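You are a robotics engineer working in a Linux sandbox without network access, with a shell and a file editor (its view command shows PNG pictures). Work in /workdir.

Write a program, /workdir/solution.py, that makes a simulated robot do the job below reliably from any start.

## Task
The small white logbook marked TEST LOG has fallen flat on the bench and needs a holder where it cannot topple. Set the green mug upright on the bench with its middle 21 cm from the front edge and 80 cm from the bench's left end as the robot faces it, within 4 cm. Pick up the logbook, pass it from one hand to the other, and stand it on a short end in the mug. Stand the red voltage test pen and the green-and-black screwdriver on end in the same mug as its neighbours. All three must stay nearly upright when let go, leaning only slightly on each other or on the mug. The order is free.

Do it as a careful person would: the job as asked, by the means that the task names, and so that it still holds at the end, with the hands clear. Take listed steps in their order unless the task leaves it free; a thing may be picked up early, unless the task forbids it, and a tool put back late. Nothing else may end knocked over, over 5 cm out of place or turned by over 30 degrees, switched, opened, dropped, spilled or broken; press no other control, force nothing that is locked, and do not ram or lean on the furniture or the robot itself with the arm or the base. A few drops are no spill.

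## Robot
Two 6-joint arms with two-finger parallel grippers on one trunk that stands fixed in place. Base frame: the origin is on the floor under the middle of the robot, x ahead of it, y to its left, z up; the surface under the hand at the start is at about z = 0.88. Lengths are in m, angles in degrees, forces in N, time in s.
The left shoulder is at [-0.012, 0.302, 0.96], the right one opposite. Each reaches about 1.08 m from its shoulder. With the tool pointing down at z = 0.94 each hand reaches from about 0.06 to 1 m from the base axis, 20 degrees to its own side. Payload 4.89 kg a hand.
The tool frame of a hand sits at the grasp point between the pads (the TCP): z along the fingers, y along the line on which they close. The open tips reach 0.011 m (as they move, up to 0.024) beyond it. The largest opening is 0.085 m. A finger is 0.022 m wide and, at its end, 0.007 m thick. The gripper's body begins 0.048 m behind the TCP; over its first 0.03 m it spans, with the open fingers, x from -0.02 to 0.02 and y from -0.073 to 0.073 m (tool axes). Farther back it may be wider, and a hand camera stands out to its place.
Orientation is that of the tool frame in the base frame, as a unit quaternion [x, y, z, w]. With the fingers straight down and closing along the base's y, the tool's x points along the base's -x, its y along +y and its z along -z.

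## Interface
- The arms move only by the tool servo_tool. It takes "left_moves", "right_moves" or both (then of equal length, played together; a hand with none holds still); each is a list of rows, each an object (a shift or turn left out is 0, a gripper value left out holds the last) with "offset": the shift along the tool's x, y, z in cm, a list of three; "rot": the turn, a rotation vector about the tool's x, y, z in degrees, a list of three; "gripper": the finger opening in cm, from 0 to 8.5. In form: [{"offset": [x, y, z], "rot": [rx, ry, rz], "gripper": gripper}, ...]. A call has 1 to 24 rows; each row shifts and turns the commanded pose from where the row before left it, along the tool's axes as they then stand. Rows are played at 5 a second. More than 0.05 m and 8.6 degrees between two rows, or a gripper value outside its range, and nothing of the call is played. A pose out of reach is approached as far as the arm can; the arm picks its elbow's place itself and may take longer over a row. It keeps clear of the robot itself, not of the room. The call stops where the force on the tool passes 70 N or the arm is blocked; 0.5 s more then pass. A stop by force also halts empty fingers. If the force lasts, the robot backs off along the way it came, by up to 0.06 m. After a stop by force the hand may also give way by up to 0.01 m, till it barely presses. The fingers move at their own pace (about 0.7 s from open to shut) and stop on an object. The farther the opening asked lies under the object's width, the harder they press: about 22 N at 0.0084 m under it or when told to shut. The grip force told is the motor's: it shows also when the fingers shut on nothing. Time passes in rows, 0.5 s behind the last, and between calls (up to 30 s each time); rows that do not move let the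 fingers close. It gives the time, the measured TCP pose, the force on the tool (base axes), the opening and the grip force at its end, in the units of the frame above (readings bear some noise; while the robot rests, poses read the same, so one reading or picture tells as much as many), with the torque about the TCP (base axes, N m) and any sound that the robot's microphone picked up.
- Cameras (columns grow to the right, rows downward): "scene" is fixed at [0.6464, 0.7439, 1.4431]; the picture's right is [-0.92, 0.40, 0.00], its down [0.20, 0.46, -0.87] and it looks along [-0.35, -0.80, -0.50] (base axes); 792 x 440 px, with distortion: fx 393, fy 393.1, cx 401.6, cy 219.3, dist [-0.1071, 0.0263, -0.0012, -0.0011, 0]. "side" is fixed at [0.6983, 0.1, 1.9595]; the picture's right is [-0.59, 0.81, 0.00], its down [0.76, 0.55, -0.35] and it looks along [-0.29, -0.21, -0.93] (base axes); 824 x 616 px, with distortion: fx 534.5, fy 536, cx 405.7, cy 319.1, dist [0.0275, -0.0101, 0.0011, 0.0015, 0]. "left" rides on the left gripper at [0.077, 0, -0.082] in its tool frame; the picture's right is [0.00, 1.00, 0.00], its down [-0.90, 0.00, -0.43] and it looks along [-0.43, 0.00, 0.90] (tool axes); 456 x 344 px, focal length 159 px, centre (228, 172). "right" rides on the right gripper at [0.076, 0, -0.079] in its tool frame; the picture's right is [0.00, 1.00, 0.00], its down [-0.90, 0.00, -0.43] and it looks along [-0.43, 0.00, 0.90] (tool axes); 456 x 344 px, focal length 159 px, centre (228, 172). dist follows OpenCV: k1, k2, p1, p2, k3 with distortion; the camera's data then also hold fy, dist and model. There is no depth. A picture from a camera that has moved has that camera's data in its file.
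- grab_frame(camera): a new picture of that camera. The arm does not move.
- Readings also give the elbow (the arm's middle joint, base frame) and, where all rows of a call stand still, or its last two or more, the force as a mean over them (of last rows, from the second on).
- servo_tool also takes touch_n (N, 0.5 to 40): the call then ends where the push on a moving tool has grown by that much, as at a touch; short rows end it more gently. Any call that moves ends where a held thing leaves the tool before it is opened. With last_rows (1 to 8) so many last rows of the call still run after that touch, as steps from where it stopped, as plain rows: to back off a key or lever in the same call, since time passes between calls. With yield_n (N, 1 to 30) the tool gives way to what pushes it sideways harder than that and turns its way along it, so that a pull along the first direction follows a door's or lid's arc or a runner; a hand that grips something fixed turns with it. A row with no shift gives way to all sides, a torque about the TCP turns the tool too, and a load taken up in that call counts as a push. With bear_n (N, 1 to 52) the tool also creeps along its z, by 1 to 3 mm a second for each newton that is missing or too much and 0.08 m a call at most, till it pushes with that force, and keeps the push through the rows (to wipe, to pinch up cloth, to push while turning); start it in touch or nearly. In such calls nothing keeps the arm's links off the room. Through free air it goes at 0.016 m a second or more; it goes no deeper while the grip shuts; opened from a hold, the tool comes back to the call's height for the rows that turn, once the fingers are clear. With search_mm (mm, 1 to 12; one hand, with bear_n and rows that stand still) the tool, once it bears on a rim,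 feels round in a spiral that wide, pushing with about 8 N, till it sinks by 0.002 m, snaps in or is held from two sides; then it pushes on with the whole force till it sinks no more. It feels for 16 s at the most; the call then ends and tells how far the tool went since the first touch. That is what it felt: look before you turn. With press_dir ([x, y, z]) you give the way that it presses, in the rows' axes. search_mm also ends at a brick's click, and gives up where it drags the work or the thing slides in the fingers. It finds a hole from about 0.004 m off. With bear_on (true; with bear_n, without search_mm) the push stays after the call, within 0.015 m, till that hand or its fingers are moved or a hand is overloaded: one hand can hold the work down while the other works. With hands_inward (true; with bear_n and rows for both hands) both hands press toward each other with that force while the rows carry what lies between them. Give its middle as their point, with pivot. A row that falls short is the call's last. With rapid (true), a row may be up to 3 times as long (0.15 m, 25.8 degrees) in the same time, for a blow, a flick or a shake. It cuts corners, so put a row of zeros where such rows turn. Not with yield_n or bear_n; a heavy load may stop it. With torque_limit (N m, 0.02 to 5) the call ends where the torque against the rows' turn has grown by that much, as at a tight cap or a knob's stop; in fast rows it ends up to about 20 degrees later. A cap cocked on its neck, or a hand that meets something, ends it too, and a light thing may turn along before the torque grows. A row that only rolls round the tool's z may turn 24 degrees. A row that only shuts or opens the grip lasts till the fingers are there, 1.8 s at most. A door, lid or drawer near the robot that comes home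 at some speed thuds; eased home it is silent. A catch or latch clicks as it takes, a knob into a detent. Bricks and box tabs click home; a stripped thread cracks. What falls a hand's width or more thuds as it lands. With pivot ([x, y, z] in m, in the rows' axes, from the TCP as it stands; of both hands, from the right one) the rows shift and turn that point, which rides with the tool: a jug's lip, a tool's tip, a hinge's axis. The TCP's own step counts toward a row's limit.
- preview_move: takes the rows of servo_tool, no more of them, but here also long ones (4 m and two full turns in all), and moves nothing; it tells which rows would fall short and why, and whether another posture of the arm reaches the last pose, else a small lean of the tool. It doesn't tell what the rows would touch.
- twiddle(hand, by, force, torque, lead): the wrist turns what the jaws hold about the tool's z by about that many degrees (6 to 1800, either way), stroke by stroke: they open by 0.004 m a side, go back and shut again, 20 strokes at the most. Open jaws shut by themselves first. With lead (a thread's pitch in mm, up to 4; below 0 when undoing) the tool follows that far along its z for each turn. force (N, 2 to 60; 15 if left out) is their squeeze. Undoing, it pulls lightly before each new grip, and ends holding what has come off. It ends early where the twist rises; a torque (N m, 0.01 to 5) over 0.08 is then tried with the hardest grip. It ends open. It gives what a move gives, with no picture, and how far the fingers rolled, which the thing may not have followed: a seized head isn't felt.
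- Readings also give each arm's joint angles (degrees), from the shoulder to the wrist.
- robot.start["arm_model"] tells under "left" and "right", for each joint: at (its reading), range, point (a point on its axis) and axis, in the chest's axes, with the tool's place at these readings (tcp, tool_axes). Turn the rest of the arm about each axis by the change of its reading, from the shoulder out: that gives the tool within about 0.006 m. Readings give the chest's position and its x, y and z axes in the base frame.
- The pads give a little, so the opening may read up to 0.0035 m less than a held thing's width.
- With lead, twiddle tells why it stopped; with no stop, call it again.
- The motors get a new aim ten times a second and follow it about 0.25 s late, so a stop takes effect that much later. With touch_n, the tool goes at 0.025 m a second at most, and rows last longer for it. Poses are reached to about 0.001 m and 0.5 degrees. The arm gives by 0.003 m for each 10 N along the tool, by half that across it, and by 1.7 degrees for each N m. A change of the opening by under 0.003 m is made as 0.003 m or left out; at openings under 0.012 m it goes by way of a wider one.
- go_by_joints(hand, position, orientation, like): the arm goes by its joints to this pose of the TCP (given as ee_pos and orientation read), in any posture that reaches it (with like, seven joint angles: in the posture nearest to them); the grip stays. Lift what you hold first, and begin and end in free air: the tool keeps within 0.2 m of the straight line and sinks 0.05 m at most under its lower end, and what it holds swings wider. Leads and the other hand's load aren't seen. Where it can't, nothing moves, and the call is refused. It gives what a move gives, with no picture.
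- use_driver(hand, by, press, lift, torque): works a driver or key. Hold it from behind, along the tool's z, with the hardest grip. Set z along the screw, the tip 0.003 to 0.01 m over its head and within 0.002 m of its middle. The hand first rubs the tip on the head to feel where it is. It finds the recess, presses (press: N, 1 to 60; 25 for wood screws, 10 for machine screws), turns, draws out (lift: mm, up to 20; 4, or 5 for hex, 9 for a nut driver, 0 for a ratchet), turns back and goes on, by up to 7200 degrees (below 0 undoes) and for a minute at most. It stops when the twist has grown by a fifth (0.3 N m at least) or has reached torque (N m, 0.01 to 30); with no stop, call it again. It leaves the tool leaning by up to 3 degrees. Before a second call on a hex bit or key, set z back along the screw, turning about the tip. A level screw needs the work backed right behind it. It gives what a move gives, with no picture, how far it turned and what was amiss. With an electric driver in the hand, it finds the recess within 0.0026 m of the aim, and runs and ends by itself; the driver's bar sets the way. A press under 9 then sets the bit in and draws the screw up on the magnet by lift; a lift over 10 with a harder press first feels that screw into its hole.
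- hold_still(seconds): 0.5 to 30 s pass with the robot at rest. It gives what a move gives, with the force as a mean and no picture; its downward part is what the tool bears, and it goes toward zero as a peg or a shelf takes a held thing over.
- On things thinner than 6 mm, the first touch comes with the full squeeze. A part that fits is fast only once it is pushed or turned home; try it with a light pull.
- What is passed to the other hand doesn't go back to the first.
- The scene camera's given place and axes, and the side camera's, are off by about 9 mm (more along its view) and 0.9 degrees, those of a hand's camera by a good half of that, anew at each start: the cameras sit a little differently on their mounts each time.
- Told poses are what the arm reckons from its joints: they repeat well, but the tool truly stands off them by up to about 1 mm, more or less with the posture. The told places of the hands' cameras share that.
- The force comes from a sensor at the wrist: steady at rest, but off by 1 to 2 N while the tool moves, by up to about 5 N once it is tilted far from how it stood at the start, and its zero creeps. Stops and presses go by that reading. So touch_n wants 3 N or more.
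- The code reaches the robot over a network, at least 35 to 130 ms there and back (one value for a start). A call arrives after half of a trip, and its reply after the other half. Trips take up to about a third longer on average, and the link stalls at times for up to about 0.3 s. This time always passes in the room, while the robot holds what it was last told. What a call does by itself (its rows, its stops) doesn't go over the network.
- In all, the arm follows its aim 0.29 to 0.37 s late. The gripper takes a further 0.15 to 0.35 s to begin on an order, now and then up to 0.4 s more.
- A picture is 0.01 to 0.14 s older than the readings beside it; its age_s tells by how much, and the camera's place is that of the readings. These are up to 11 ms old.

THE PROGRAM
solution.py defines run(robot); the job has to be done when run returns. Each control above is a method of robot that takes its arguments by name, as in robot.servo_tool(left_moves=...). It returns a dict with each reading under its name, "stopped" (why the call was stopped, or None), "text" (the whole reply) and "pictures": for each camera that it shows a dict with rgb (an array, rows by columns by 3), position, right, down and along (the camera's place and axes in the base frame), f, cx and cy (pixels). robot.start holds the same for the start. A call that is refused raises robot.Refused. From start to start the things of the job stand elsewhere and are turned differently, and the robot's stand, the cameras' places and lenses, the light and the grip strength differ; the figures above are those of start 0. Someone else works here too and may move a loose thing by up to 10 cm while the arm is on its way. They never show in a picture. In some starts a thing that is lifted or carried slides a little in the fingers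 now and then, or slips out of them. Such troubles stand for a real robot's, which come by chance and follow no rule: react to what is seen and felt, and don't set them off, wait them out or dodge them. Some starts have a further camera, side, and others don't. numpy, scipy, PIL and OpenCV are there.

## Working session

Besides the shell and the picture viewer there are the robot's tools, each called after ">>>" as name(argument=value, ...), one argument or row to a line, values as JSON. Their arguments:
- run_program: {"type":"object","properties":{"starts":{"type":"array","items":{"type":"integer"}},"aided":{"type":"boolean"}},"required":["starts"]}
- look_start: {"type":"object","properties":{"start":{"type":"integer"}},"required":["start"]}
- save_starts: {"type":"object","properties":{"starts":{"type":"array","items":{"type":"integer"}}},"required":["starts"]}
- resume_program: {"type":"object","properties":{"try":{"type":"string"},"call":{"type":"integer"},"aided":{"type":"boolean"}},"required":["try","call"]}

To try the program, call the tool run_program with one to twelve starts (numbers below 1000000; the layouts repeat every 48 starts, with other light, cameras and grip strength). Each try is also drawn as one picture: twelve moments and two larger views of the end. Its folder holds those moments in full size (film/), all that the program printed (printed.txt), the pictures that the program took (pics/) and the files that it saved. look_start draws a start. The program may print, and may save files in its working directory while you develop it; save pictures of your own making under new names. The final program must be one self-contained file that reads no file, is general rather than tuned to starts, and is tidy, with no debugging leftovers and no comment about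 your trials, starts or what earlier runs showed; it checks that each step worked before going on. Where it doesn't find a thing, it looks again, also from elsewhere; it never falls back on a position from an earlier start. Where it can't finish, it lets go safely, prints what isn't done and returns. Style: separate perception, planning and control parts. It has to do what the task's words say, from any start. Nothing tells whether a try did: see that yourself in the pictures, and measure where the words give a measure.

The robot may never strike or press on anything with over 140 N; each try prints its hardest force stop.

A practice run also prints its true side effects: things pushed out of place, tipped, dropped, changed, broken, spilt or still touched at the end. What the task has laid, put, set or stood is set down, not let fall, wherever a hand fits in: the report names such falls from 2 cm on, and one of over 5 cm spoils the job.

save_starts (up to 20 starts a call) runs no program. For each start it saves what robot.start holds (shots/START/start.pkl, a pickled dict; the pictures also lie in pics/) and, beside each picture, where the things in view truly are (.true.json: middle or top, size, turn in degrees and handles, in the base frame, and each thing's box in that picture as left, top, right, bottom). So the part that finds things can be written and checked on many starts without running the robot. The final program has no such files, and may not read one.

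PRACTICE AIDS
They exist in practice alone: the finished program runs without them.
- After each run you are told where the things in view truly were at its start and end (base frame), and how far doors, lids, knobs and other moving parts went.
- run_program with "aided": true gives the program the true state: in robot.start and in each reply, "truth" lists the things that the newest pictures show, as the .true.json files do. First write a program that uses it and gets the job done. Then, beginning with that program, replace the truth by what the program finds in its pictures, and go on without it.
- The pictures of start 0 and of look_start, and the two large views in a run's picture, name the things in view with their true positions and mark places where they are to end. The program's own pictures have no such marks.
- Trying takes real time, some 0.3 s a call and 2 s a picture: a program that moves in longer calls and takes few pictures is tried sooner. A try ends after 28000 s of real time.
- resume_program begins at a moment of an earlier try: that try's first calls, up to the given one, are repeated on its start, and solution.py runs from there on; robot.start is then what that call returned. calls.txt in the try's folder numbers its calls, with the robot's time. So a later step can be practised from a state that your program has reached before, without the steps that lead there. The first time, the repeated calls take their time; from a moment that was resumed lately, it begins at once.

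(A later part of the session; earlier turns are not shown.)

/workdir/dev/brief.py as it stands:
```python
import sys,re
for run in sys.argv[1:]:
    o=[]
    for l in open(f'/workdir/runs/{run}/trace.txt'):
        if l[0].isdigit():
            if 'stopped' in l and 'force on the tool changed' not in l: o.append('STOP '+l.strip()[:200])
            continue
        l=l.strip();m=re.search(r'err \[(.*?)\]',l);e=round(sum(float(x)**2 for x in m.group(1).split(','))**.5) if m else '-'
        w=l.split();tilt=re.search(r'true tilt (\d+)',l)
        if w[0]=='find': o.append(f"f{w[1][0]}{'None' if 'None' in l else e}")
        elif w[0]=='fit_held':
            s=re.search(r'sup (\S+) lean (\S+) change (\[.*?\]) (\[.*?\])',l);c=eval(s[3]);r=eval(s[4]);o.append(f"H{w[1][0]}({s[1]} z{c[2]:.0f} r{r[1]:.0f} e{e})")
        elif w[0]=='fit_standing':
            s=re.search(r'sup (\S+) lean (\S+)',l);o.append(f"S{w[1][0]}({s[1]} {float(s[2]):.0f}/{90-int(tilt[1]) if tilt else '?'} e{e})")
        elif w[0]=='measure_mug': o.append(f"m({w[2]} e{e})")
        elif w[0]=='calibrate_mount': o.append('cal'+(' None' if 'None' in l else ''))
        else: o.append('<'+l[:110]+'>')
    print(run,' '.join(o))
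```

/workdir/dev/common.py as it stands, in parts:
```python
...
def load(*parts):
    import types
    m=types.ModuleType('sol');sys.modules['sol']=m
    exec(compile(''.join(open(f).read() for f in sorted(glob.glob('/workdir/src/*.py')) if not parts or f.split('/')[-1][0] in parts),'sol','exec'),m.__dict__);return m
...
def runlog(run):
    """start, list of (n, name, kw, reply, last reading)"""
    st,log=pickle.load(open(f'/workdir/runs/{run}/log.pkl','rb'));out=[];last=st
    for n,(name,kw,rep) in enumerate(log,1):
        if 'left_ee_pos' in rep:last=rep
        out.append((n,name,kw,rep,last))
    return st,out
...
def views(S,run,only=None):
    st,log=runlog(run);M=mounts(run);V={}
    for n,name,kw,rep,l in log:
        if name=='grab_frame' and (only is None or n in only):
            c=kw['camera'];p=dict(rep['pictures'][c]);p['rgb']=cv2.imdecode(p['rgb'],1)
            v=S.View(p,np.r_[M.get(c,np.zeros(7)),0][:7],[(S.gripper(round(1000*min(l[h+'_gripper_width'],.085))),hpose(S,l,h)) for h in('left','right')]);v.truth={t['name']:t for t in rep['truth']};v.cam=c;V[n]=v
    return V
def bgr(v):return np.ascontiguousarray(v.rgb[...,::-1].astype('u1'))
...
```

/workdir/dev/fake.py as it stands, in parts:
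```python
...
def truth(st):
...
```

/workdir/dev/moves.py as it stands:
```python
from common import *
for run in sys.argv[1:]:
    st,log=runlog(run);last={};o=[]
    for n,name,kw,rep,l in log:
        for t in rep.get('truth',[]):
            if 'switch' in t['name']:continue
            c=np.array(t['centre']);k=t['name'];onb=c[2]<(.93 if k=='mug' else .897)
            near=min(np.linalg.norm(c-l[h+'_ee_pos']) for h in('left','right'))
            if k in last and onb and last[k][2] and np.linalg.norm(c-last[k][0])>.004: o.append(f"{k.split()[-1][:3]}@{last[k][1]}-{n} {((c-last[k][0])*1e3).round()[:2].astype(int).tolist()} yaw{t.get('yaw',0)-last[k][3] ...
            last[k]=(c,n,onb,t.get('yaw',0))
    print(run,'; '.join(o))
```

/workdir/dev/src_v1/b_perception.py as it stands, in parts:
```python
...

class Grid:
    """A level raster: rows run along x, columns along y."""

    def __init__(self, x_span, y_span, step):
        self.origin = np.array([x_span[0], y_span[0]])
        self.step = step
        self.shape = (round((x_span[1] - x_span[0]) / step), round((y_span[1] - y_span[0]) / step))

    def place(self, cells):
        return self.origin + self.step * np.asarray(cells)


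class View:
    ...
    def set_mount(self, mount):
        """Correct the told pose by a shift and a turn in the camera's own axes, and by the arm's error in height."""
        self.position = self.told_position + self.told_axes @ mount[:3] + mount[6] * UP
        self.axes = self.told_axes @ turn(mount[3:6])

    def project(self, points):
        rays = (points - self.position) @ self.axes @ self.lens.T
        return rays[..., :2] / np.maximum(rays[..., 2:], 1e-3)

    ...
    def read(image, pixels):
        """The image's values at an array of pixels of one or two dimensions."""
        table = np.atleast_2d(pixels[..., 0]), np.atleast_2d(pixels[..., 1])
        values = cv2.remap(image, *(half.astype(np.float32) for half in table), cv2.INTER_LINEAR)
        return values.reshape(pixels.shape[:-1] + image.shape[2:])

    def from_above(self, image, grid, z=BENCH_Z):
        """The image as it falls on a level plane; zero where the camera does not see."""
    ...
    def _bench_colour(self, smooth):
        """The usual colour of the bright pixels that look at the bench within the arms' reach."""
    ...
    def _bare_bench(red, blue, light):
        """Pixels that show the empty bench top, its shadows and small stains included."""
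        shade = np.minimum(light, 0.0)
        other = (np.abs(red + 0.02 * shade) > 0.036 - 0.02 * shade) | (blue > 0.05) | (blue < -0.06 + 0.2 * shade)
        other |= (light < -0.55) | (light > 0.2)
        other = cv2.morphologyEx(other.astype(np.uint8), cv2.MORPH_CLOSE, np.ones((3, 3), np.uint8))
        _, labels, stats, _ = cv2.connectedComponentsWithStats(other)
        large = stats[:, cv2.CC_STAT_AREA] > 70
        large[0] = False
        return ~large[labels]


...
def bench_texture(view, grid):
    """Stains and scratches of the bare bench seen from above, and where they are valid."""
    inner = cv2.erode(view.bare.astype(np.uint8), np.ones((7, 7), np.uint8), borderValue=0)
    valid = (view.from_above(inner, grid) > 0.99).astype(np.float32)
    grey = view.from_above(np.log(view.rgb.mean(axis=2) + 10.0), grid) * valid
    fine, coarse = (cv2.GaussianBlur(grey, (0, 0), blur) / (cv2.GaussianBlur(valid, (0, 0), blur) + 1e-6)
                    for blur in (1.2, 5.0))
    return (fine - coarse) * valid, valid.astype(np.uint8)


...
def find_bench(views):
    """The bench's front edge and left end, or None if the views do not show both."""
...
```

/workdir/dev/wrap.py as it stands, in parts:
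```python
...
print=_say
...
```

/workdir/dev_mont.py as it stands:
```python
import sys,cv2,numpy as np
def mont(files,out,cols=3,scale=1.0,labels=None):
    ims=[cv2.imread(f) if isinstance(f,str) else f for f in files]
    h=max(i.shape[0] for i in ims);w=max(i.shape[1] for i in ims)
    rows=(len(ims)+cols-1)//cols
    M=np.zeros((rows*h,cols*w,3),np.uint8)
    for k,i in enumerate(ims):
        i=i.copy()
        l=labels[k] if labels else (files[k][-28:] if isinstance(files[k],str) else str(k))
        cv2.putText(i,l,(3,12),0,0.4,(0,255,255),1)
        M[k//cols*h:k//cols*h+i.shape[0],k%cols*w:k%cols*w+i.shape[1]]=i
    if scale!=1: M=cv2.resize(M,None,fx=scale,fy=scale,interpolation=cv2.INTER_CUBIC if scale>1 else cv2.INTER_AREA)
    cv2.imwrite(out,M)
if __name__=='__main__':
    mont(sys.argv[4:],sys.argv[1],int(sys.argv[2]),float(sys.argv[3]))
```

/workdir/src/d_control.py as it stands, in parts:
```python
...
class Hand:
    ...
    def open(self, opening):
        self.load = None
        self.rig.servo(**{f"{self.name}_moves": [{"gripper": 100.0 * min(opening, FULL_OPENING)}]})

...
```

```bash
cd /workdir; python3 dev/brief.py 010_start{14,16,18,19,21,23,24}; python3 dev/moves.py 010_start{13,14,15,16,17,18,19,20,21,22,23,24}
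```

```text
010_start14 cal cal fm0 fl1 ft2 fs1 fm1 fm1 m(0.93 e1) fl1 fl1 <Setback: the logbook could not be grasped.> fm1 fl1 ft2 fs1 fl2 fl2 Hl(0.96 z0 r1 e2) Hl(0.73 z0 r1 e1) m(0.98 e1) m(0.89 e1) Sl(0.94 0/0 e1) ft1 ft1 Ht(0.95 z-1 r-0 e1) m(0.83 e2) m(0.88 e2) Sl(0.94 1/0 e1) St(1.00 4/0 e1) fs1 fs1 Hs(0.77 z0 r2 e2) m(0.83 e2) m(0.80 e1) Sl(0.89 0/1 e1) St(0.68 2/0 e3) Ss(0.93 4/0 e3)
010_start16 cal cal fm0 fl1 ft1 fs1 fm1 fm1 m(0.98 e1) fl1 <Setback: the logbook could not be grasped.> fm1 fl1 ft1 fs1 fl1 fl2 Hl(0.95 z-0 r1 e1) Hl(0.67 z-0 r2 e1) m(0.93 e1) m(0.82 e2) Sl(0.87 1/0 e0) ft1 ft1 Ht(0.93 z2 r-4 e0) m(0.80 e2) m(0.92 e1) Sl(0.95 0/0 e1) St(0.97 6/1 e1) fs1 fs1 Hs(0.81 z1 r2 e2) m(0.85 e2) m(0.78 e2) Sl(0.84 0/0 e1) St(0.62 4/0 e3) Ss(0.81 5/-1 e3)
010_start18 cal cal fm2 fl1 ft1 fs2 fm2 fm2 m(0.90 e2) fl2 fl2 Hl(1.00 z1 r0 e2) Hl(0.71 z1 r0 e2) m(0.87 e2) m(0.91 e2) Sl(0.95 0/0 e1) ft1 ft1 <Setback: the test pen could not be grasped.> fm0 ft1 fs1 ft1 ft1 STOP 117 t233 L move<take<move_aside [0.544, 0.148, 0.956] w0.0 F[-0.3, -0.6, -0.4] stopped in row 4 (left hand): the held thing left the tool; the commanded pose is now the measured one <Setback: the test pen has slipped out of the fingers.> m(0.90 e2) Sl(0.91 0/0 e1) fm0 ft1 fs1 ft1 ft1 STOP 142 t282 L move<take<move_aside [0.541, 0.15, 0.957] w0.0 F[0.1, -0.3, -0.8] stopped in row 4 (left hand): the held thing left the tool; the commanded pose is now the measured one <Setback: the test pen has slipped out of the fingers.> m(0.89 e2) Sl(0.93 0/0 e1) fm1 ft4 fs2 ft4 ft4 STOP 167 t332 L move<take<fetch [0.59, 0.129, 0.957] w0.0 F[-1.8, 0.5, 0.0] stopped in row 4 (left hand): the held thing left the tool; the commanded pose is now the measured one <Setback: the test pen has slipped out of the fingers.>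 m(0.88 e2) Sl(0.89 0/0 e1) fm1 ft2 fs2 ft3 ft3 Ht(0.75 z0 r0 e2) m(0.84 e1) m(0.92 e1) Sl(0.97 0/0 e1) St(0.74 6/-5 e1) fs2 fs2 Hs(0.80 z0 r2 e3) m(0.84 e2) m(0.77 e2) Sl(0.83 1/0 e1) St(0.59 8/-5 e3) Ss(0.93 0/-3 e4)
010_start19 cal cal fm1 fl1 ft1 fs2 fm2 fm1 m(0.97 e1) fl1 <Setback: the logbook could not be grasped.> fm2 fl1 ft1 fs2 fl1 fl1 Hl(0.98 z-2 r-6 e1) Hl(0.75 z-1 r1 e0) m(0.89 e1) m(0.93 e1) Sl(0.92 1/0 e1) ft1 <Setback: the left arm did not get through: .> ft1 <Setback: the left arm did not get through: .> ft1 <Setback: the left arm did not get through: .> ft1 <Setback: the left arm did not get through: .> ft1 <Setback: the left arm did not get through: .> ft1 ft1 STOP 153 t324 L move<take<fetch [0.481, 0.378, 0.966] w0.0 F[1.6, 2.2, 0.1] stopped in row 4 (left hand): the held thing left the tool; the commanded pose is now the measured one <Setback: the test pen has slipped out of the fingers.> m(0.83 e1) Sl(0.89 1/0 e2) <Not done: standing the test pen in the mug.> <Not done: standing the screwdriver in the mug.>
010_start21 cal cal fm2 fl1 ft2 fs2 fm1 fmNone <Setback: the mug is no longer where it was.> fm1 fl1 ft1 fs2 fm2 fm1 m(0.95 e1) fl1 fl2 Hl(0.92 z-0 r0 e2) Hl(0.68 z-0 r1 e1) m(0.88 e2) m(0.90 e2) Sl(0.92 1/0 e1) ft1 ft1 Ht(0.92 z-0 r-1 e1) m(0.85 e1) m(0.72 e2) Sl(0.93 0/0 e1) St(1.00 5/0 e1) fs2 fs2 Hs(0.80 z-0 r2 e3) m(0.79 e2) m(0.83 e2) Sl(0.83 1/0 e1) St(0.64 5/0 e2) Ss(0.89 5/-1 e4)
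010_start23 cal cal fm1 fl1 ft1 fs2 fm1 fm1 m(0.91 e1) fl1 fl2 Hl(0.88 z0 r-0 e2) Hl(0.72 z0 r1 e0) m(0.92 e1) m(0.84 e2) Sl(0.94 1/0 e1) ft1 ft1 Ht(0.89 z0 r-0 e0) m(0.85 e2) m(0.81 e1) Sl(0.88 1/0 e1) St(0.98 5/0 e1) fs2 fs1 Hs(0.80 z0 r2 e3) m(0.81 e1) m(0.72 e2) Sl(0.83 1/0 e1) St(0.52 2/0 e2) Ss(0.83 1/-3 e4)
010_start24 cal cal fm2 fl1 ft0 fs2 fm3 fm3 m(0.91 e2) fl1 fl2 STOP 61 t115 L move<take<fetch [0.557, 0.336, 0.952] w48.8 F[-1.7, -0.7, -0.3] stopped in row 4 (left hand): the held thing left the tool; the commanded pose is now the measured one <Setback: the logbook has slipped out of the fingers.> m(0.91 e1) fm2 fl0 ft0 fs2 fl1 fl2 Hl(0.92 z-1 r0 e2) Hl(0.68 z-0 r2 e1) m(0.94 e2) m(0.83 e2) Sl(0.88 0/0 e2) ft1 ft1 <Setback: the test pen could not be grasped.> fm2 ft0 fs2 ft1 ft1 Ht(0.91 z-0 r-4 e1) m(0.83 e1) m(0.83 e3) Sl(0.96 0/0 e1) St(0.94 4/0 e1) fs3 fs2 Hs(0.79 z-1 r2 e2) m(0.80 e1) m(0.76 e2) Sl(0.78 0/0 e2) St(0.70 4/0 e3) Ss(0.97 0/-3 e4)
010_start13 
010_start14 log@57-58 [-18, -52] yaw-2 d0.10
010_start15 
010_start16 log@57-58 [-21, -68] yaw-1 d0.09
010_start17 
010_start18 pen@95-96 [-96, 5] yaw38 d0.10; pen@116-117 [-4, 1] yaw-1 d0.07; pen@141-142 [34, 24] yaw0 d0.08; pen@166-167 [-25, 0] yaw4 d0.10
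010_start19 log@57-58 [74, -10] yaw-1 d0.09; pen@152-153 [-16, -50] yaw5 d0.10; pen@153-154 [-1, -6] yaw1 d0.37
010_start20 
010_start21 mug@41-42 [-69, -28] yaw3 d0.09
010_start22 
010_start23 
010_start24 log@60-61 [5, -6] yaw-2 d0.08; pen@119-120 [-55, -1] yaw1 d0.11
```

```bash
cd /workdir; cat > dev/t1.py <<'EOF'
from common import *
S=load()
for run in ('010_start23','010_start22','010_start20'):
    V=views(S,run);ks=sorted(V)
    tr=open(f'runs/{run}/trace.txt').read().split('\n')
    lb=[int(l.split()[0]) for l in tr if 'grab_frame' in l and 'look_for_bench' in l]
    print(run,lb,ks[:20])
    b=S.find_bench([V[k] for k in lb]);print(b)
    sw=[k for k in ks if k<=12][:len(lb)+3]
    print(S.find_bench([V[k] for k in sw]))
    for k in sw: print(k,S.find_bench([V[k]]))
    if run.endswith('23'): mont([bgr(V[k]) for k in sw],'v/a.png',2)
EOF
timeout 300 python3 dev/t1.py; sed -n 1,22p runs/010_start23/trace.txt | cut -c1-140
```

```text
010_start23 [3, 5] [3, 5, 7, 9, 11, 13, 15, 17, 20, 22, 25, 27, 29, 31, 33, 35, 38, 40, 42, 45]
Bench(corner=array([0.4 , 0.76, 0.88]), yaw=np.float64(-0.10777344120368061))
Bench(corner=array([0.4 , 0.76, 0.88]), yaw=np.float64(-0.06310713815228608))
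3 None
5 Bench(corner=array([0.41, 0.76, 0.88]), yaw=np.float64(-0.16724294424776032))
7 None
9 Bench(corner=array([0.41, 0.76, 0.88]), yaw=np.float64(-0.23315460843603159))
11 None
010_start22 [3] [3, 5, 7, 9, 11, 13, 15, 18, 20, 23, 25, 27, 29, 31, 33, 36, 38, 40, 43, 51]
Bench(corner=array([0.35, 0.8 , 0.88]), yaw=np.float64(-0.0327092386763945))
Bench(corner=array([0.35, 0.8 , 0.88]), yaw=np.float64(0.0010181922851521684))
3 Bench(corner=array([0.35, 0.8 , 0.88]), yaw=np.float64(-0.0327092386763945))
5 Bench(corner=array([0.35, 0.8 , 0.88]), yaw=np.float64(0.029044512283184994))
7 Bench(corner=array([0.35, 0.8 , 0.88]), yaw=np.float64(-0.032035204317345856))
9 None
010_start20 [3] [3, 5, 7, 9, 11, 13, 15, 18, 20, 23, 25, 27, 29, 31, 33, 36, 38, 40, 43, 51]
Bench(corner=array([0.35, 0.85, 0.88]), yaw=np.float64(0.009763739827474005))
Bench(corner=array([0.35, 0.85, 0.88]), yaw=np.float64(0.009619104266499852))
3 Bench(corner=array([0.35, 0.85, 0.88]), yaw=np.float64(0.009763739827474005))
5 Bench(corner=array([0.35, 0.85, 0.88]), yaw=np.float64(0.029229190091059096))
7 Bench(corner=array([0.35, 0.85, 0.88]), yaw=np.float64(-0.034373144962554794))
9 None
1 t2 R travel<park<look_for_bench [0.42, -0.48, 1.24] w85.2 F[0.2, 0.5, 0.5] 
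2 t6 L travel<look_for_bench<survey [0.565, 0.58, 1.228] w85.2 F[-0.1, -2.5, 0.5] 
3 grab_frame {'camera': 'left'} look<look_for_bench<survey
4 t9 L travel<look_for_bench<survey [0.564, 0.25, 1.228] w85.2 F[0.0, -2.0, 0.4] 
5 grab_frame {'camera': 'left'} look<look_for_bench<survey
6 t12 L views_from<survey [0.699, 0.593, 1.162] w85.2 F[-1.3, -2.0, -0.7] 
7 grab_frame {'camera': 'left'} look<views_from<survey
8 t14 L views_from<survey [0.609, 0.333, 1.191] w85.2 F[-0.3, -1.7, 0.4] 
9 grab_frame {'camera': 'left'} look<views_from<survey
10 t17 L views_from<survey [0.645, 0.093, 1.136] w85.2 F[-0.1, -1.1, 0.3] 
11 grab_frame {'camera': 'left'} look<views_from<survey
12 t19 L views_from<calibrate<survey [0.599, 0.143, 1.055] w85.2 F[-1.1, -3.7, 0.5] 
13 grab_frame {'camera': 'left'} look<views_from<calibrate
14 t21 L views_from<calibrate<survey [0.55, 0.143, 1.078] w85.2 F[0.1, -0.9, 0.8] 
15 grab_frame {'camera': 'left'} look<views_from<calibrate
16 t24 L views_from<calibrate<survey [0.58, 0.118, 1.054] w85.2 F[0.7, -2.1, 0.8] 
17 grab_frame {'camera': 'left'} look<views_from<calibrate
18 t30 L views_from<calibrate<survey [0.58, 0.146, 1.054] w85.2 F[-0.3, -1.4, -0.3] 
19 t31 L views_from<calibrate<survey [0.579, 0.149, 1.054] w85.2 F[-1.3, -0.8, 0.1] 
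20 grab_frame {'camera': 'left'} look<views_from<calibrate
21 t35 L views_from<calibrate<survey [0.607, 0.143, 1.048] w85.2 F[-1.4, -5.3, -0.3] 
22 grab_frame {'camera': 'left'} look<views_from<calibrate
```

View /workdir/v/a.png

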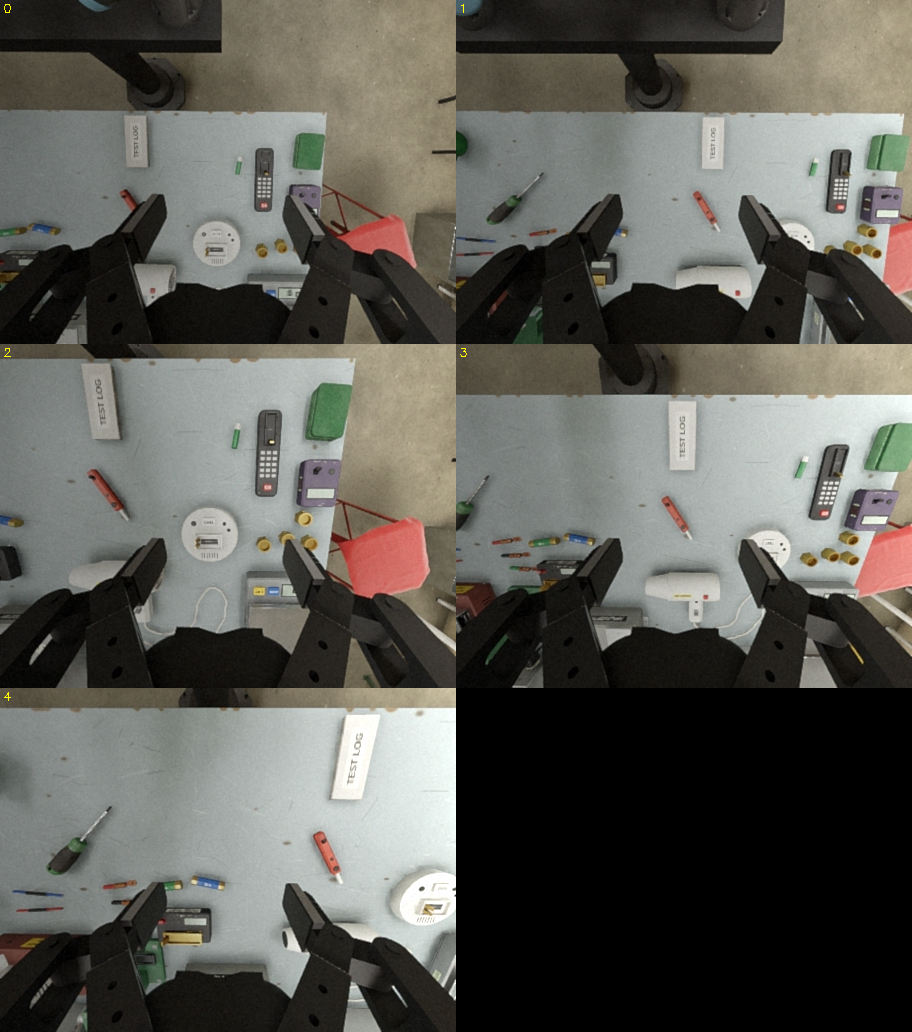

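```bash
cd /workdir; cat > dev/t1.py <<'EOF'
from common import *
S=load()
V=views(S,'010_start23')
ims=[]
for k in (3,7,11):
    v=V[k];ims+= [bgr(v),cv2.cvtColor((v.bare*255).astype('u1'),8)]
v=V[7];sm=cv2.GaussianBlur(v.rgb,(0,0),.8);b=v._bench_colour(sm);print(b)
for p in((25,340),(25,300),(25,250),(25,200),(60,200),(25,30),(25,380),(60,400),(5,200)):
    r=np.log((sm[p]+10)/(b+10));print(p,sm[p],np.round([r[0]-r[1],r[2]-r[1],r.mean()],3).tolist())
mont(ims,'v/a.png',2)
EOF
timeout 300 python3 dev/t1.py
```

```text
[139.96 146.41 143.36]
(25, 340) [195.37 203.06 200.26] [0.004999999888241291, 0.006000000052154064, 0.31299999356269836]
(25, 300) [185.95 193.39 189.34] [0.004999999888241291, -0.0, 0.2639999985694885]
(25, 250) [173.37 179.22 176.51] [0.010999999940395355, 0.004999999888241291, 0.19599999487400055]
(25, 200) [154.73 161.07 158.99] [0.004000000189989805, 0.007000000216066837, 0.09399999678134918]
(60, 200) [159.37 167.66 165.35] [-0.006000000052154064, 0.007000000216066837, 0.12800000607967377]
(25, 30) [119.01 124.53 121.23] [0.0, -0.004999999888241291, -0.15199999511241913]
(25, 380) [170.41 161.24 135.73] [0.09399999678134918, -0.1420000046491623, 0.07500000298023224]
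(60, 400) [165.37 156.22 130.91] [0.09600000083446503, -0.1459999978542328, 0.04399999976158142]
(5, 200) [103.21  94.68  77.75] [0.11999999731779099, -0.15700000524520874, -0.414000004529953]
```

View /workdir/v/a.png

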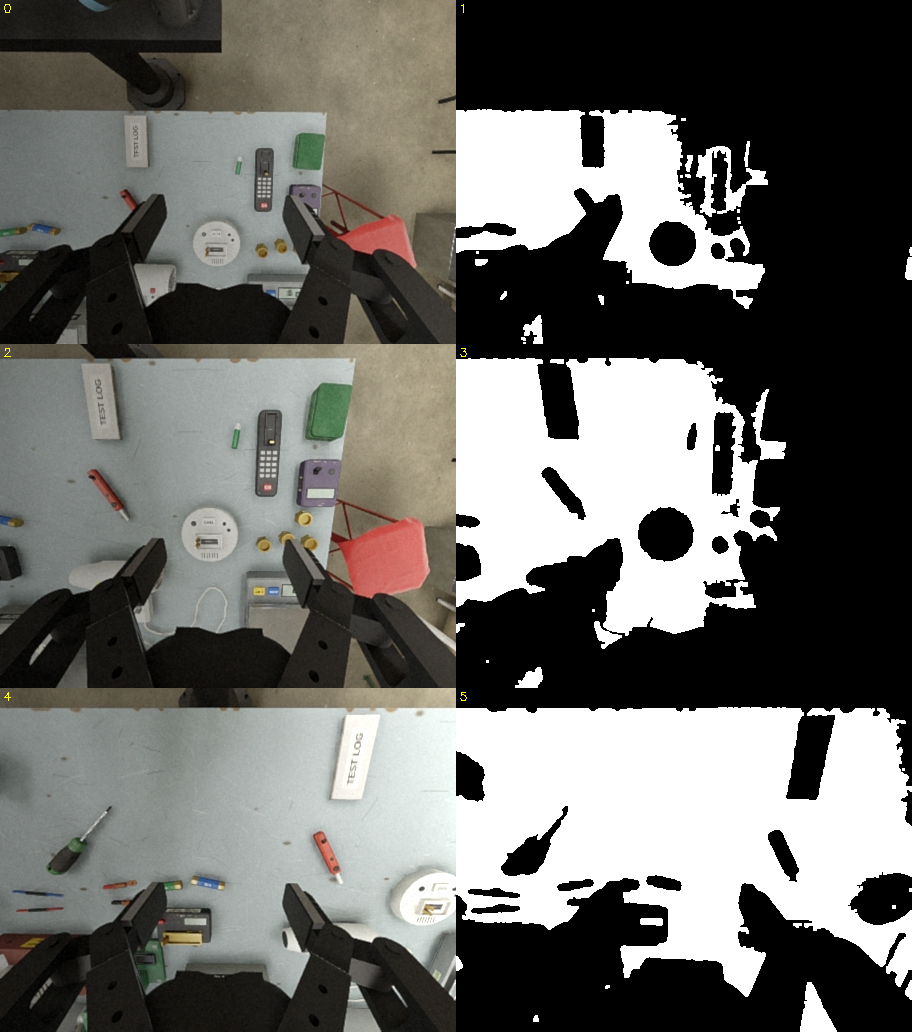

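```bash
cd /workdir; grep -A200 -m1 "^10[0-9] " runs/010_start19/trace.txt | grep -v "^     \(fit\|meas\)" | sed -n 8,32p | cut -c1-150; echo; grep -E "close_on|STOP|left the tool|find test" runs/010_start18/trace.txt runs/010_start19/trace.txt | cut -d: -f2- | cut -c1-130; python3 - <<'EOF'
import sys;sys.path.insert(0,'dev')
from common import *
st,log=runlog('010_start19')
for n,name,kw,rep,l in log:
    if 113<=n<=124 and name=='servo_tool': print(n,len(kw.get('left_moves',[])),np.round(rep['left_ee_pos'],3),rep['left_joint angles'],rep['stopped'])
EOF
```

```text
107 grab_frame {'camera': 'right'} look<views_from<inspect
108 t209 R views_from<inspect [0.601, -0.122, 1.075] w84.0 F[-0.3, 0.1, -0.8] 
109 grab_frame {'camera': 'right'} look<views_from<inspect
110 t212 R travel<park<take [0.422, -0.479, 1.242] w84.0 F[-0.2, 0.5, -0.3] 
111 t218 L travel<take<fetch [0.474, 0.39, 1.01] w46.1 F[1.7, 3.0, 1.5] 
112 t219 L travel<take<fetch [0.481, 0.379, 0.978] w46.1 F[1.6, 2.8, 0.4] 
113 grab_frame {'camera': 'left'} look<look_again<take
     find test pen err [0.6, 0.3, 0.2] true tilt 0 yaw -13.0 age 0 cpu 0.2
114 t221 L move<take<fetch [0.481, 0.378, 0.978] w46.1 F[1.3, 2.5, 1.3] 
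115 t224 L feel<take<fetch [0.481, 0.378, 0.918] w46.1 F[1.2, 2.5, 0.7] 
   Setback: the left arm did not get through: .
116 t230 L travel<park<clear_hands [0.428, 0.467, 1.202] w84.8 F[-0.3, -1.3, -0.7] 
117 t232 L travel<park<clear_hands [0.42, 0.48, 1.24] w84.8 F[0.0, -0.8, -0.6] 
118 t237 L travel<take<fetch [0.472, 0.39, 1.009] w46.1 F[0.7, 1.8, 1.3] 
119 t239 L travel<take<fetch [0.481, 0.378, 0.977] w46.1 F[1.6, 2.5, 0.7] 
120 grab_frame {'camera': 'left'} look<look_again<take
     find test pen err [0.9, 0.2, 0.1] true tilt 0 yaw -13.0 age 0 cpu 0.2
121 t240 L move<take<fetch [0.481, 0.378, 0.977] w46.1 F[1.5, 2.6, 0.7] 
122 t244 L feel<take<fetch [0.481, 0.377, 0.919] w46.1 F[1.5, 2.5, 1.1] 
   Setback: the left arm did not get through: .
123 t249 L travel<park<clear_hands [0.427, 0.47, 1.201] w84.8 F[-0.1, -0.4, -0.2] 
124 t251 L travel<park<clear_hands [0.42, 0.479, 1.24] w84.8 F[-0.1, -0.5, -1.3] 
125 t256 L travel<take<fetch [0.473, 0.39, 1.008] w46.1 F[1.0, 2.0, 0.7] 
126 t258 L travel<take<fetch [0.481, 0.378, 0.978] w46.1 F[1.3, 2.6, 0.2] 
127 grab_frame {'camera': 'left'} look<look_again<take

     find test pen err [0.5, 0.5, -0.1] true tilt 0 yaw 76.0 age 0 cpu 1.2
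44 t80 R close_on<take<place_mug [0.388, -0.371, 0.972] w6.4 F[0.7, -0.4, 1.3] 
60 t110 L close_on<take<fetch [0.522, 0.237, 0.902] w60.1 F[-0.2, -0.6, 0.1] 
68 t126 R close_on<hand_over<stand [0.422, 0.145, 0.949] w60.1 F[1.1, 0.0, -1.0] 
     find test pen err [0.4, 0.8, -0.2] true tilt 0 yaw 76.0 age 0 cpu 0.2
     find test pen err [0.1, -0.8, -0.6] true tilt 0 yaw 114.0 age 0 cpu 0.2
     find test pen err [0.3, 0.5, -0.1] true tilt 0 yaw 114.0 age 0 cpu 0.6
     find test pen err [0.7, -0.4, -0.2] true tilt 0 yaw 114.0 age 0 cpu 0.2
     find test pen err [0.6, -0.5, -0.7] true tilt 0 yaw 114.0 age 0 cpu 0.2
116 t232 L close_on<take<move_aside [0.544, 0.149, 0.906] w20.0 F[0.0, -0.1, 0.6] 
117 t233 L move<take<move_aside [0.544, 0.148, 0.956] w0.0 F[-0.3, -0.6, -0.4] stopped in row 4 (left hand): the held thing left t
     find test pen err [0.7, 0.4, -0.1] true tilt 0 yaw 113.0 age 0 cpu 0.6
     find test pen err [0.6, -0.5, -0.3] true tilt 0 yaw 113.0 age 0 cpu 0.2
     find test pen err [1.1, -0.8, -0.6] true tilt 0 yaw 113.0 age 0 cpu 0.2
141 t280 L close_on<take<move_aside [0.541, 0.15, 0.907] w20.0 F[-0.1, -1.0, -0.1] 
142 t282 L move<take<move_aside [0.541, 0.15, 0.957] w0.0 F[0.1, -0.3, -0.8] stopped in row 4 (left hand): the held thing left the
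     find test pen err [1.7, -1.1, -3.8] true tilt 174 yaw 112.0 age 0 cpu 0.7
     find test pen err [0.1, -0.1, -3.8] true tilt 174 yaw 112.0 age 0 cpu 0.2
     find test pen err [0.3, -0.1, -3.9] true tilt 174 yaw 112.0 age 0 cpu 0.2
166 t330 L close_on<take<fetch [0.59, 0.129, 0.908] w20.0 F[-2.3, 0.0, 0.9] 
167 t332 L move<take<fetch [0.59, 0.129, 0.957] w0.0 F[-1.8, 0.5, 0.0] stopped in row 4 (left hand): the held thing left the tool;
     find test pen err [1.0, 1.0, -2.0] true tilt 90 yaw 116.0 age 0 cpu 0.6
     find test pen err [1.1, 1.3, -2.2] true tilt 90 yaw 116.0 age 0 cpu 0.2
     find test pen err [1.1, 0.6, -2.5] true tilt 90 yaw 116.0 age 0 cpu 0.2
191 t380 L close_on<take<fetch [0.57, 0.133, 0.907] w26.4 F[-1.5, -0.2, 1.2] 
220 t447 R close_on<take<fetch [0.488, -0.206, 0.908] w6.0 F[0.6, -1.7, 0.9] 
     find test pen err [1.0, 0.7, 0.3] true tilt 0 yaw -13.0 age 0 cpu 0.9
44 t75 R close_on<take<place_mug [0.607, -0.054, 0.973] w6.4 F[0.8, 1.3, 1.9] 
     find test pen err [0.9, 0.9, 0.3] true tilt 0 yaw -13.0 age 0 cpu 0.7
77 t139 L close_on<take<fetch [0.53, 0.449, 0.904] w60.0 F[-0.2, -1.6, -1.6] 
86 t159 R close_on<hand_over<stand [0.471, 0.198, 0.936] w60.0 F[0.7, 3.9, -2.5] 
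     find test pen err [0.6, 0.3, 0.2] true tilt 0 yaw -13.0 age 0 cpu 0.2
     find test pen err [0.9, 0.2, 0.1] true tilt 0 yaw -13.0 age 0 cpu 0.2
     find test pen err [0.9, 0.3, -0.1] true tilt 0 yaw -13.0 age 0 cpu 0.2
     find test pen err [0.7, 0.3, -0.2] true tilt 0 yaw -13.0 age 0 cpu 0.2
     find test pen err [0.8, 0.3, -0.3] true tilt 0 yaw -13.0 age 0 cpu 0.2
     find test pen err [0.8, 0.2, -0.4] true tilt 0 yaw -13.0 age 0 cpu 0.2
     find test pen err [0.7, -0.1, -0.6] true tilt 0 yaw -13.0 age 0 cpu 0.2
152 t322 L close_on<take<fetch [0.482, 0.379, 0.916] w20.0 F[2.0, 3.2, 1.0] 
153 t324 L move<take<fetch [0.481, 0.378, 0.966] w0.0 F[1.6, 2.2, 0.1] stopped in row 4 (left hand): the held thing left the tool;
114 3 [0.48 0.38 0.98] [-30.7, -20.9, 0.0, 154.0, 169.5, 61.0, 146.8] None
115 17 [0.48 0.38 0.92] [-30.8, -4.7, 0.0, 159.1, 190.7, 61.0, 146.8] None
116 24 [0.43 0.47 1.2 ] [-27.8, -15.1, 0.0, 93.0, 72.2, 91.1, -7.5] None
117 5 [0.42 0.48 1.24] [-31.2, -18.5, 0.0, 90.9, 72.6, 89.8, -31.2] None
118 24 [0.47 0.39 1.01] [-38.4, -27.6, 0.0, 142.8, 130.2, 53.0, 113.9] None
119 5 [0.48 0.38 0.98] [-30.3, -20.8, 0.0, 153.9, 169.3, 61.6, 147.0] None
121 3 [0.48 0.38 0.98] [-30.3, -20.8, 0.0, 153.9, 169.3, 61.5, 147.0] None
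122 17 [0.48 0.38 0.92] [-30.4, -5.2, 0.0, 158.9, 190.0, 61.5, 146.9] None
123 24 [0.43 0.47 1.2 ] [-28.4, -15.5, 0.0, 93.4, 72.5, 90.7, -8.4] None
124 5 [0.42 0.48 1.24] [-31.0, -18.5, 0.0, 90.9, 72.6, 89.9, -30.9] None
```

```bash
cd /workdir; cat > dev/t1.py <<'EOF'
from common import *
S=load()
V=views(S,'010_start18');tr=open('runs/010_start18/trace.txt').read().split('\n')
ks=[int(l.split()[0]) for l in tr if 'grab_frame' in l and 'look_again' in l];print(ks)
ims=[]
for k in [k for k in ks if 110<k<192]:
    v=V[k];t=v.truth['voltage test pen'];c=v.project(np.array(t['centre'])).astype(int)
    im=np.pad(bgr(v),((90,90),(90,90),(0,0)));ims.append(cv2.resize(im[c[1]:c[1]+180,c[0]:c[0]+180],None,fx=1.7,fy=1.7,interpolation=cv2.INTER_CUBIC))
mont(ims,'v/a.png',4)
import glob,os
m=[]
for r in sorted(glob.glob('runs/0[01][0-9]_start*')):
    r=r[5:]
    if r<'007' or not os.path.exists(f'runs/{r}/log.pkl'):continue
    st,log=runlog(r)
    e=[(rep[h+'_joint angles'][3],rep[h+'_joint angles'][4],n) for n,name,kw,rep,l in log if name=='servo_tool' for h in('left','right')]
    m.append((r[4:],max(e)))
print(sorted(m,key=lambda x:-x[1][0])[:10])
EOF
timeout 500 python3 dev/t1.py
```

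```text
[40, 43, 56, 59, 94, 97, 112, 115, 137, 140, 162, 165, 187, 190, 216, 219]
[('start19', (159.1, 190.7, 115)), ('start3', (158.1, 206.0, 96)), ('start3', (157.7, 204.5, 99)), ('start22', (155.4, 171.6, 60)), ('start15', (154.8, 170.7, 58)), ('start13', (151.4, 203.0, 58)), ('start12', (147.6, 155.9, 60)), ('start1', (146.4, 179.4, 135)), ('start8', (145.0, 196.5, 133)), ('start11', (144.9, 144.1, 127))]
```

View /workdir/v/a.png

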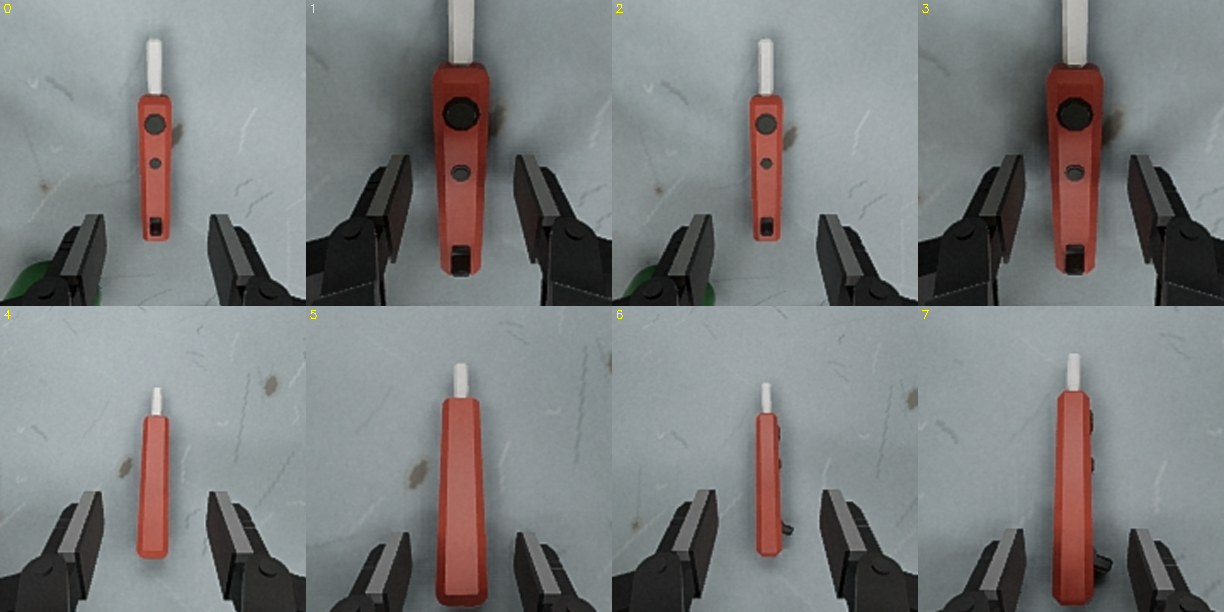

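```bash
cd /workdir; python3 - <<'EOF'
def sub(f,a,b):
    s=open(f).read();assert s.count(a)==1,(f,a,s.count(a));open(f,'w').write(s.replace(a,b))
b='src/b_perception.py';c='src/c_planning.py';d='src/d_control.py';e='src/e_job.py'
sub(b,'''        """Pixels that show the empty bench top, its shadows and small stains included."""
        shade = np.minimum(light, 0.0)
        other = (np.abs(red + 0.02 * shade) > 0.036 - 0.02 * shade) | (blue > 0.05) | (blue < -0.06 + 0.2 * shade)
        other |= (light < -0.55) | (light > 0.2)
''','''        """Pixels that show the empty bench top, its shadows, pools of light and small stains included."""
        shade = np.minimum(light, 0.0)
        other = (np.abs(red + 0.02 * shade) > 0.036 - 0.02 * shade) | (blue > 0.05) | (blue < -0.06 + 0.2 * shade)
        other |= light < -0.55
        other |= light > 0.2 + masked_blur(light - shade, ~other, 20.0)
''')
sub(b,'''class Grid:''','''def masked_blur(image, valid, blur):
    """The mean of the valid pixels about each pixel."""
    weight = valid.astype(np.float32)
    total, count = (cv2.GaussianBlur(layer.astype(np.float32), (0, 0), blur) for layer in (image * weight, weight))
    return total / (count + 1e-6)


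class Grid:''')
sub(b,'''    valid = (view.from_above(inner, grid) > 0.99).astype(np.float32)
    grey = view.from_above(np.log(view.rgb.mean(axis=2) + 10.0), grid) * valid
    fine, coarse = (cv2.GaussianBlur(grey, (0, 0), blur) / (cv2.GaussianBlur(valid, (0, 0), blur) + 1e-6)
                    for blur in (1.2, 5.0))
    return (fine - coarse) * valid, valid.astype(np.uint8)''','''    valid = view.from_above(inner, grid) > 0.99
    grey = view.from_above(np.log(view.rgb.mean(axis=2) + 10.0), grid)
    return (masked_blur(grey, valid, 1.2) - masked_blur(grey, valid, 5.0)) * valid, valid.astype(np.uint8)''')
EOF
cat > dev/t_bench.py <<'EOF'
from common import *
import os,re
S=load()
for r in sorted(glob.glob('runs/0[0-9][0-9]_start*')):
    r=r[5:]
    if r<(sys.argv[1] if len(sys.argv)>1 else '008') or not os.path.exists(f'runs/{r}/log.pkl'):continue
    st=int(r.split('start')[1])%48
    if not os.path.exists(f'shots/{st}'):continue
    T=[t for f in glob.glob(f'shots/{st}/pics/*.true.json') for t in (lambda d:d if isinstance(d,list) else d.get('things',d))(json.load(open(f))) if t['name']=='repair bench top'][0]
    c=np.array(T['top'])+[-.38,.9,0]
    tr=open(f'runs/{r}/trace.txt').read().split('\n')
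    lb=[int(l.split()[0]) for l in tr if 'grab_frame' in l and 'look_for_bench' in l]
    sw=lb+[int(l.split()[0]) for l in tr if 'grab_frame' in l and 'views_from<survey' in l]
    V=views(S,r,sw);f=lambda b:None if b is None else np.round((b.corner-c)[:2]*1e3).astype(int).tolist()
    a=f(S.find_bench([V[k] for k in sw]));one=[f(S.find_bench([V[k]])) for k in sw[:len(lb)+3]]
    V[lb[0]].set_mount(np.zeros(7));print(r,'all',a,'first raw',f(S.find_bench([V[lb[0]]])),'single',one,flush=True)
EOF
timeout 550 python3 dev/t_bench.py
```

```text
Traceback (most recent call last):
  File "/workdir/dev/t_bench.py", line 16, in <module>
    V[lb[0]].set_mount(np.zeros(7));print(r,'all',a,'first raw',f(S.find_bench([V[lb[0]]])),'single',one,flush=True)
      ~~^^^
IndexError: list index out of range
```

```bash
cd /workdir; timeout 550 python3 dev/t_bench.py 009
```

```text
009_start0 all [1, 0] first raw [3, 2] single [[0, 0], [2, 0], [2, 0], None]
009_start10 all [2, 0] first raw [3, -20] single [[4, -2], [3, -2], [3, -1], None]
009_start11 all [-1, 0] first raw [2, 0] single [[1, 0], [0, -2], [0, -2], None]
009_start12 all [-1, 0] first raw [0, -4] single [[0, 0], None, [4, -2], [3, -238]]
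009_start3 all [1, 0] first raw [-2, -4] single [[3, -2], [2, -2], [2, -2], None]
009_start9 all [3, 0] first raw [-4, 0] single [[3, 0], [3, -2], [3, -2], None]
010_start13 all [1, 0] first raw [5, 10] single [[1, -2], [2, -2], [3, -2], None]
010_start14 all [1, 0] first raw [11, -4] single [[3, 0], [3, -2], [2, -1], None]
010_start15 all [1, 0] first raw [2, -4] single [[1, 0], [2, 0], [3, -2], None]
010_start16 all [-1, 0] first raw [2, 8] single [[0, 0], None, [2, 0], None]
010_start17 all [0, 0] first raw [2, 4] single [[0, 0], None, [2, -2], None]
010_start18 all [2, 0] first raw [-4, 4] single [[2, 0], [3, 0], [3, -2], None]
010_start19 all [1, 0] first raw [3, 0] single [[1, 0], [2, 0], [3, 0], None]
010_start20 all [1, -1] first raw [-3, -5] single [[2, -2], [2, -2], [2, -2], None]
010_start21 all [1, 0] first raw [-3, 0] single [[1, -2], None, [2, -2], None]
010_start22 all [2, 0] first raw [-2, -4] single [[3, 0], [3, -2], [3, -2], None]
010_start23 all [3, -2] first raw [-2, 4] single [[4, -2], [5, -4], [5, -4], [4, -28], None]
010_start24 all [2, 0] first raw [-1, 18] single [[3, -2], None, [3, -2], None]
```

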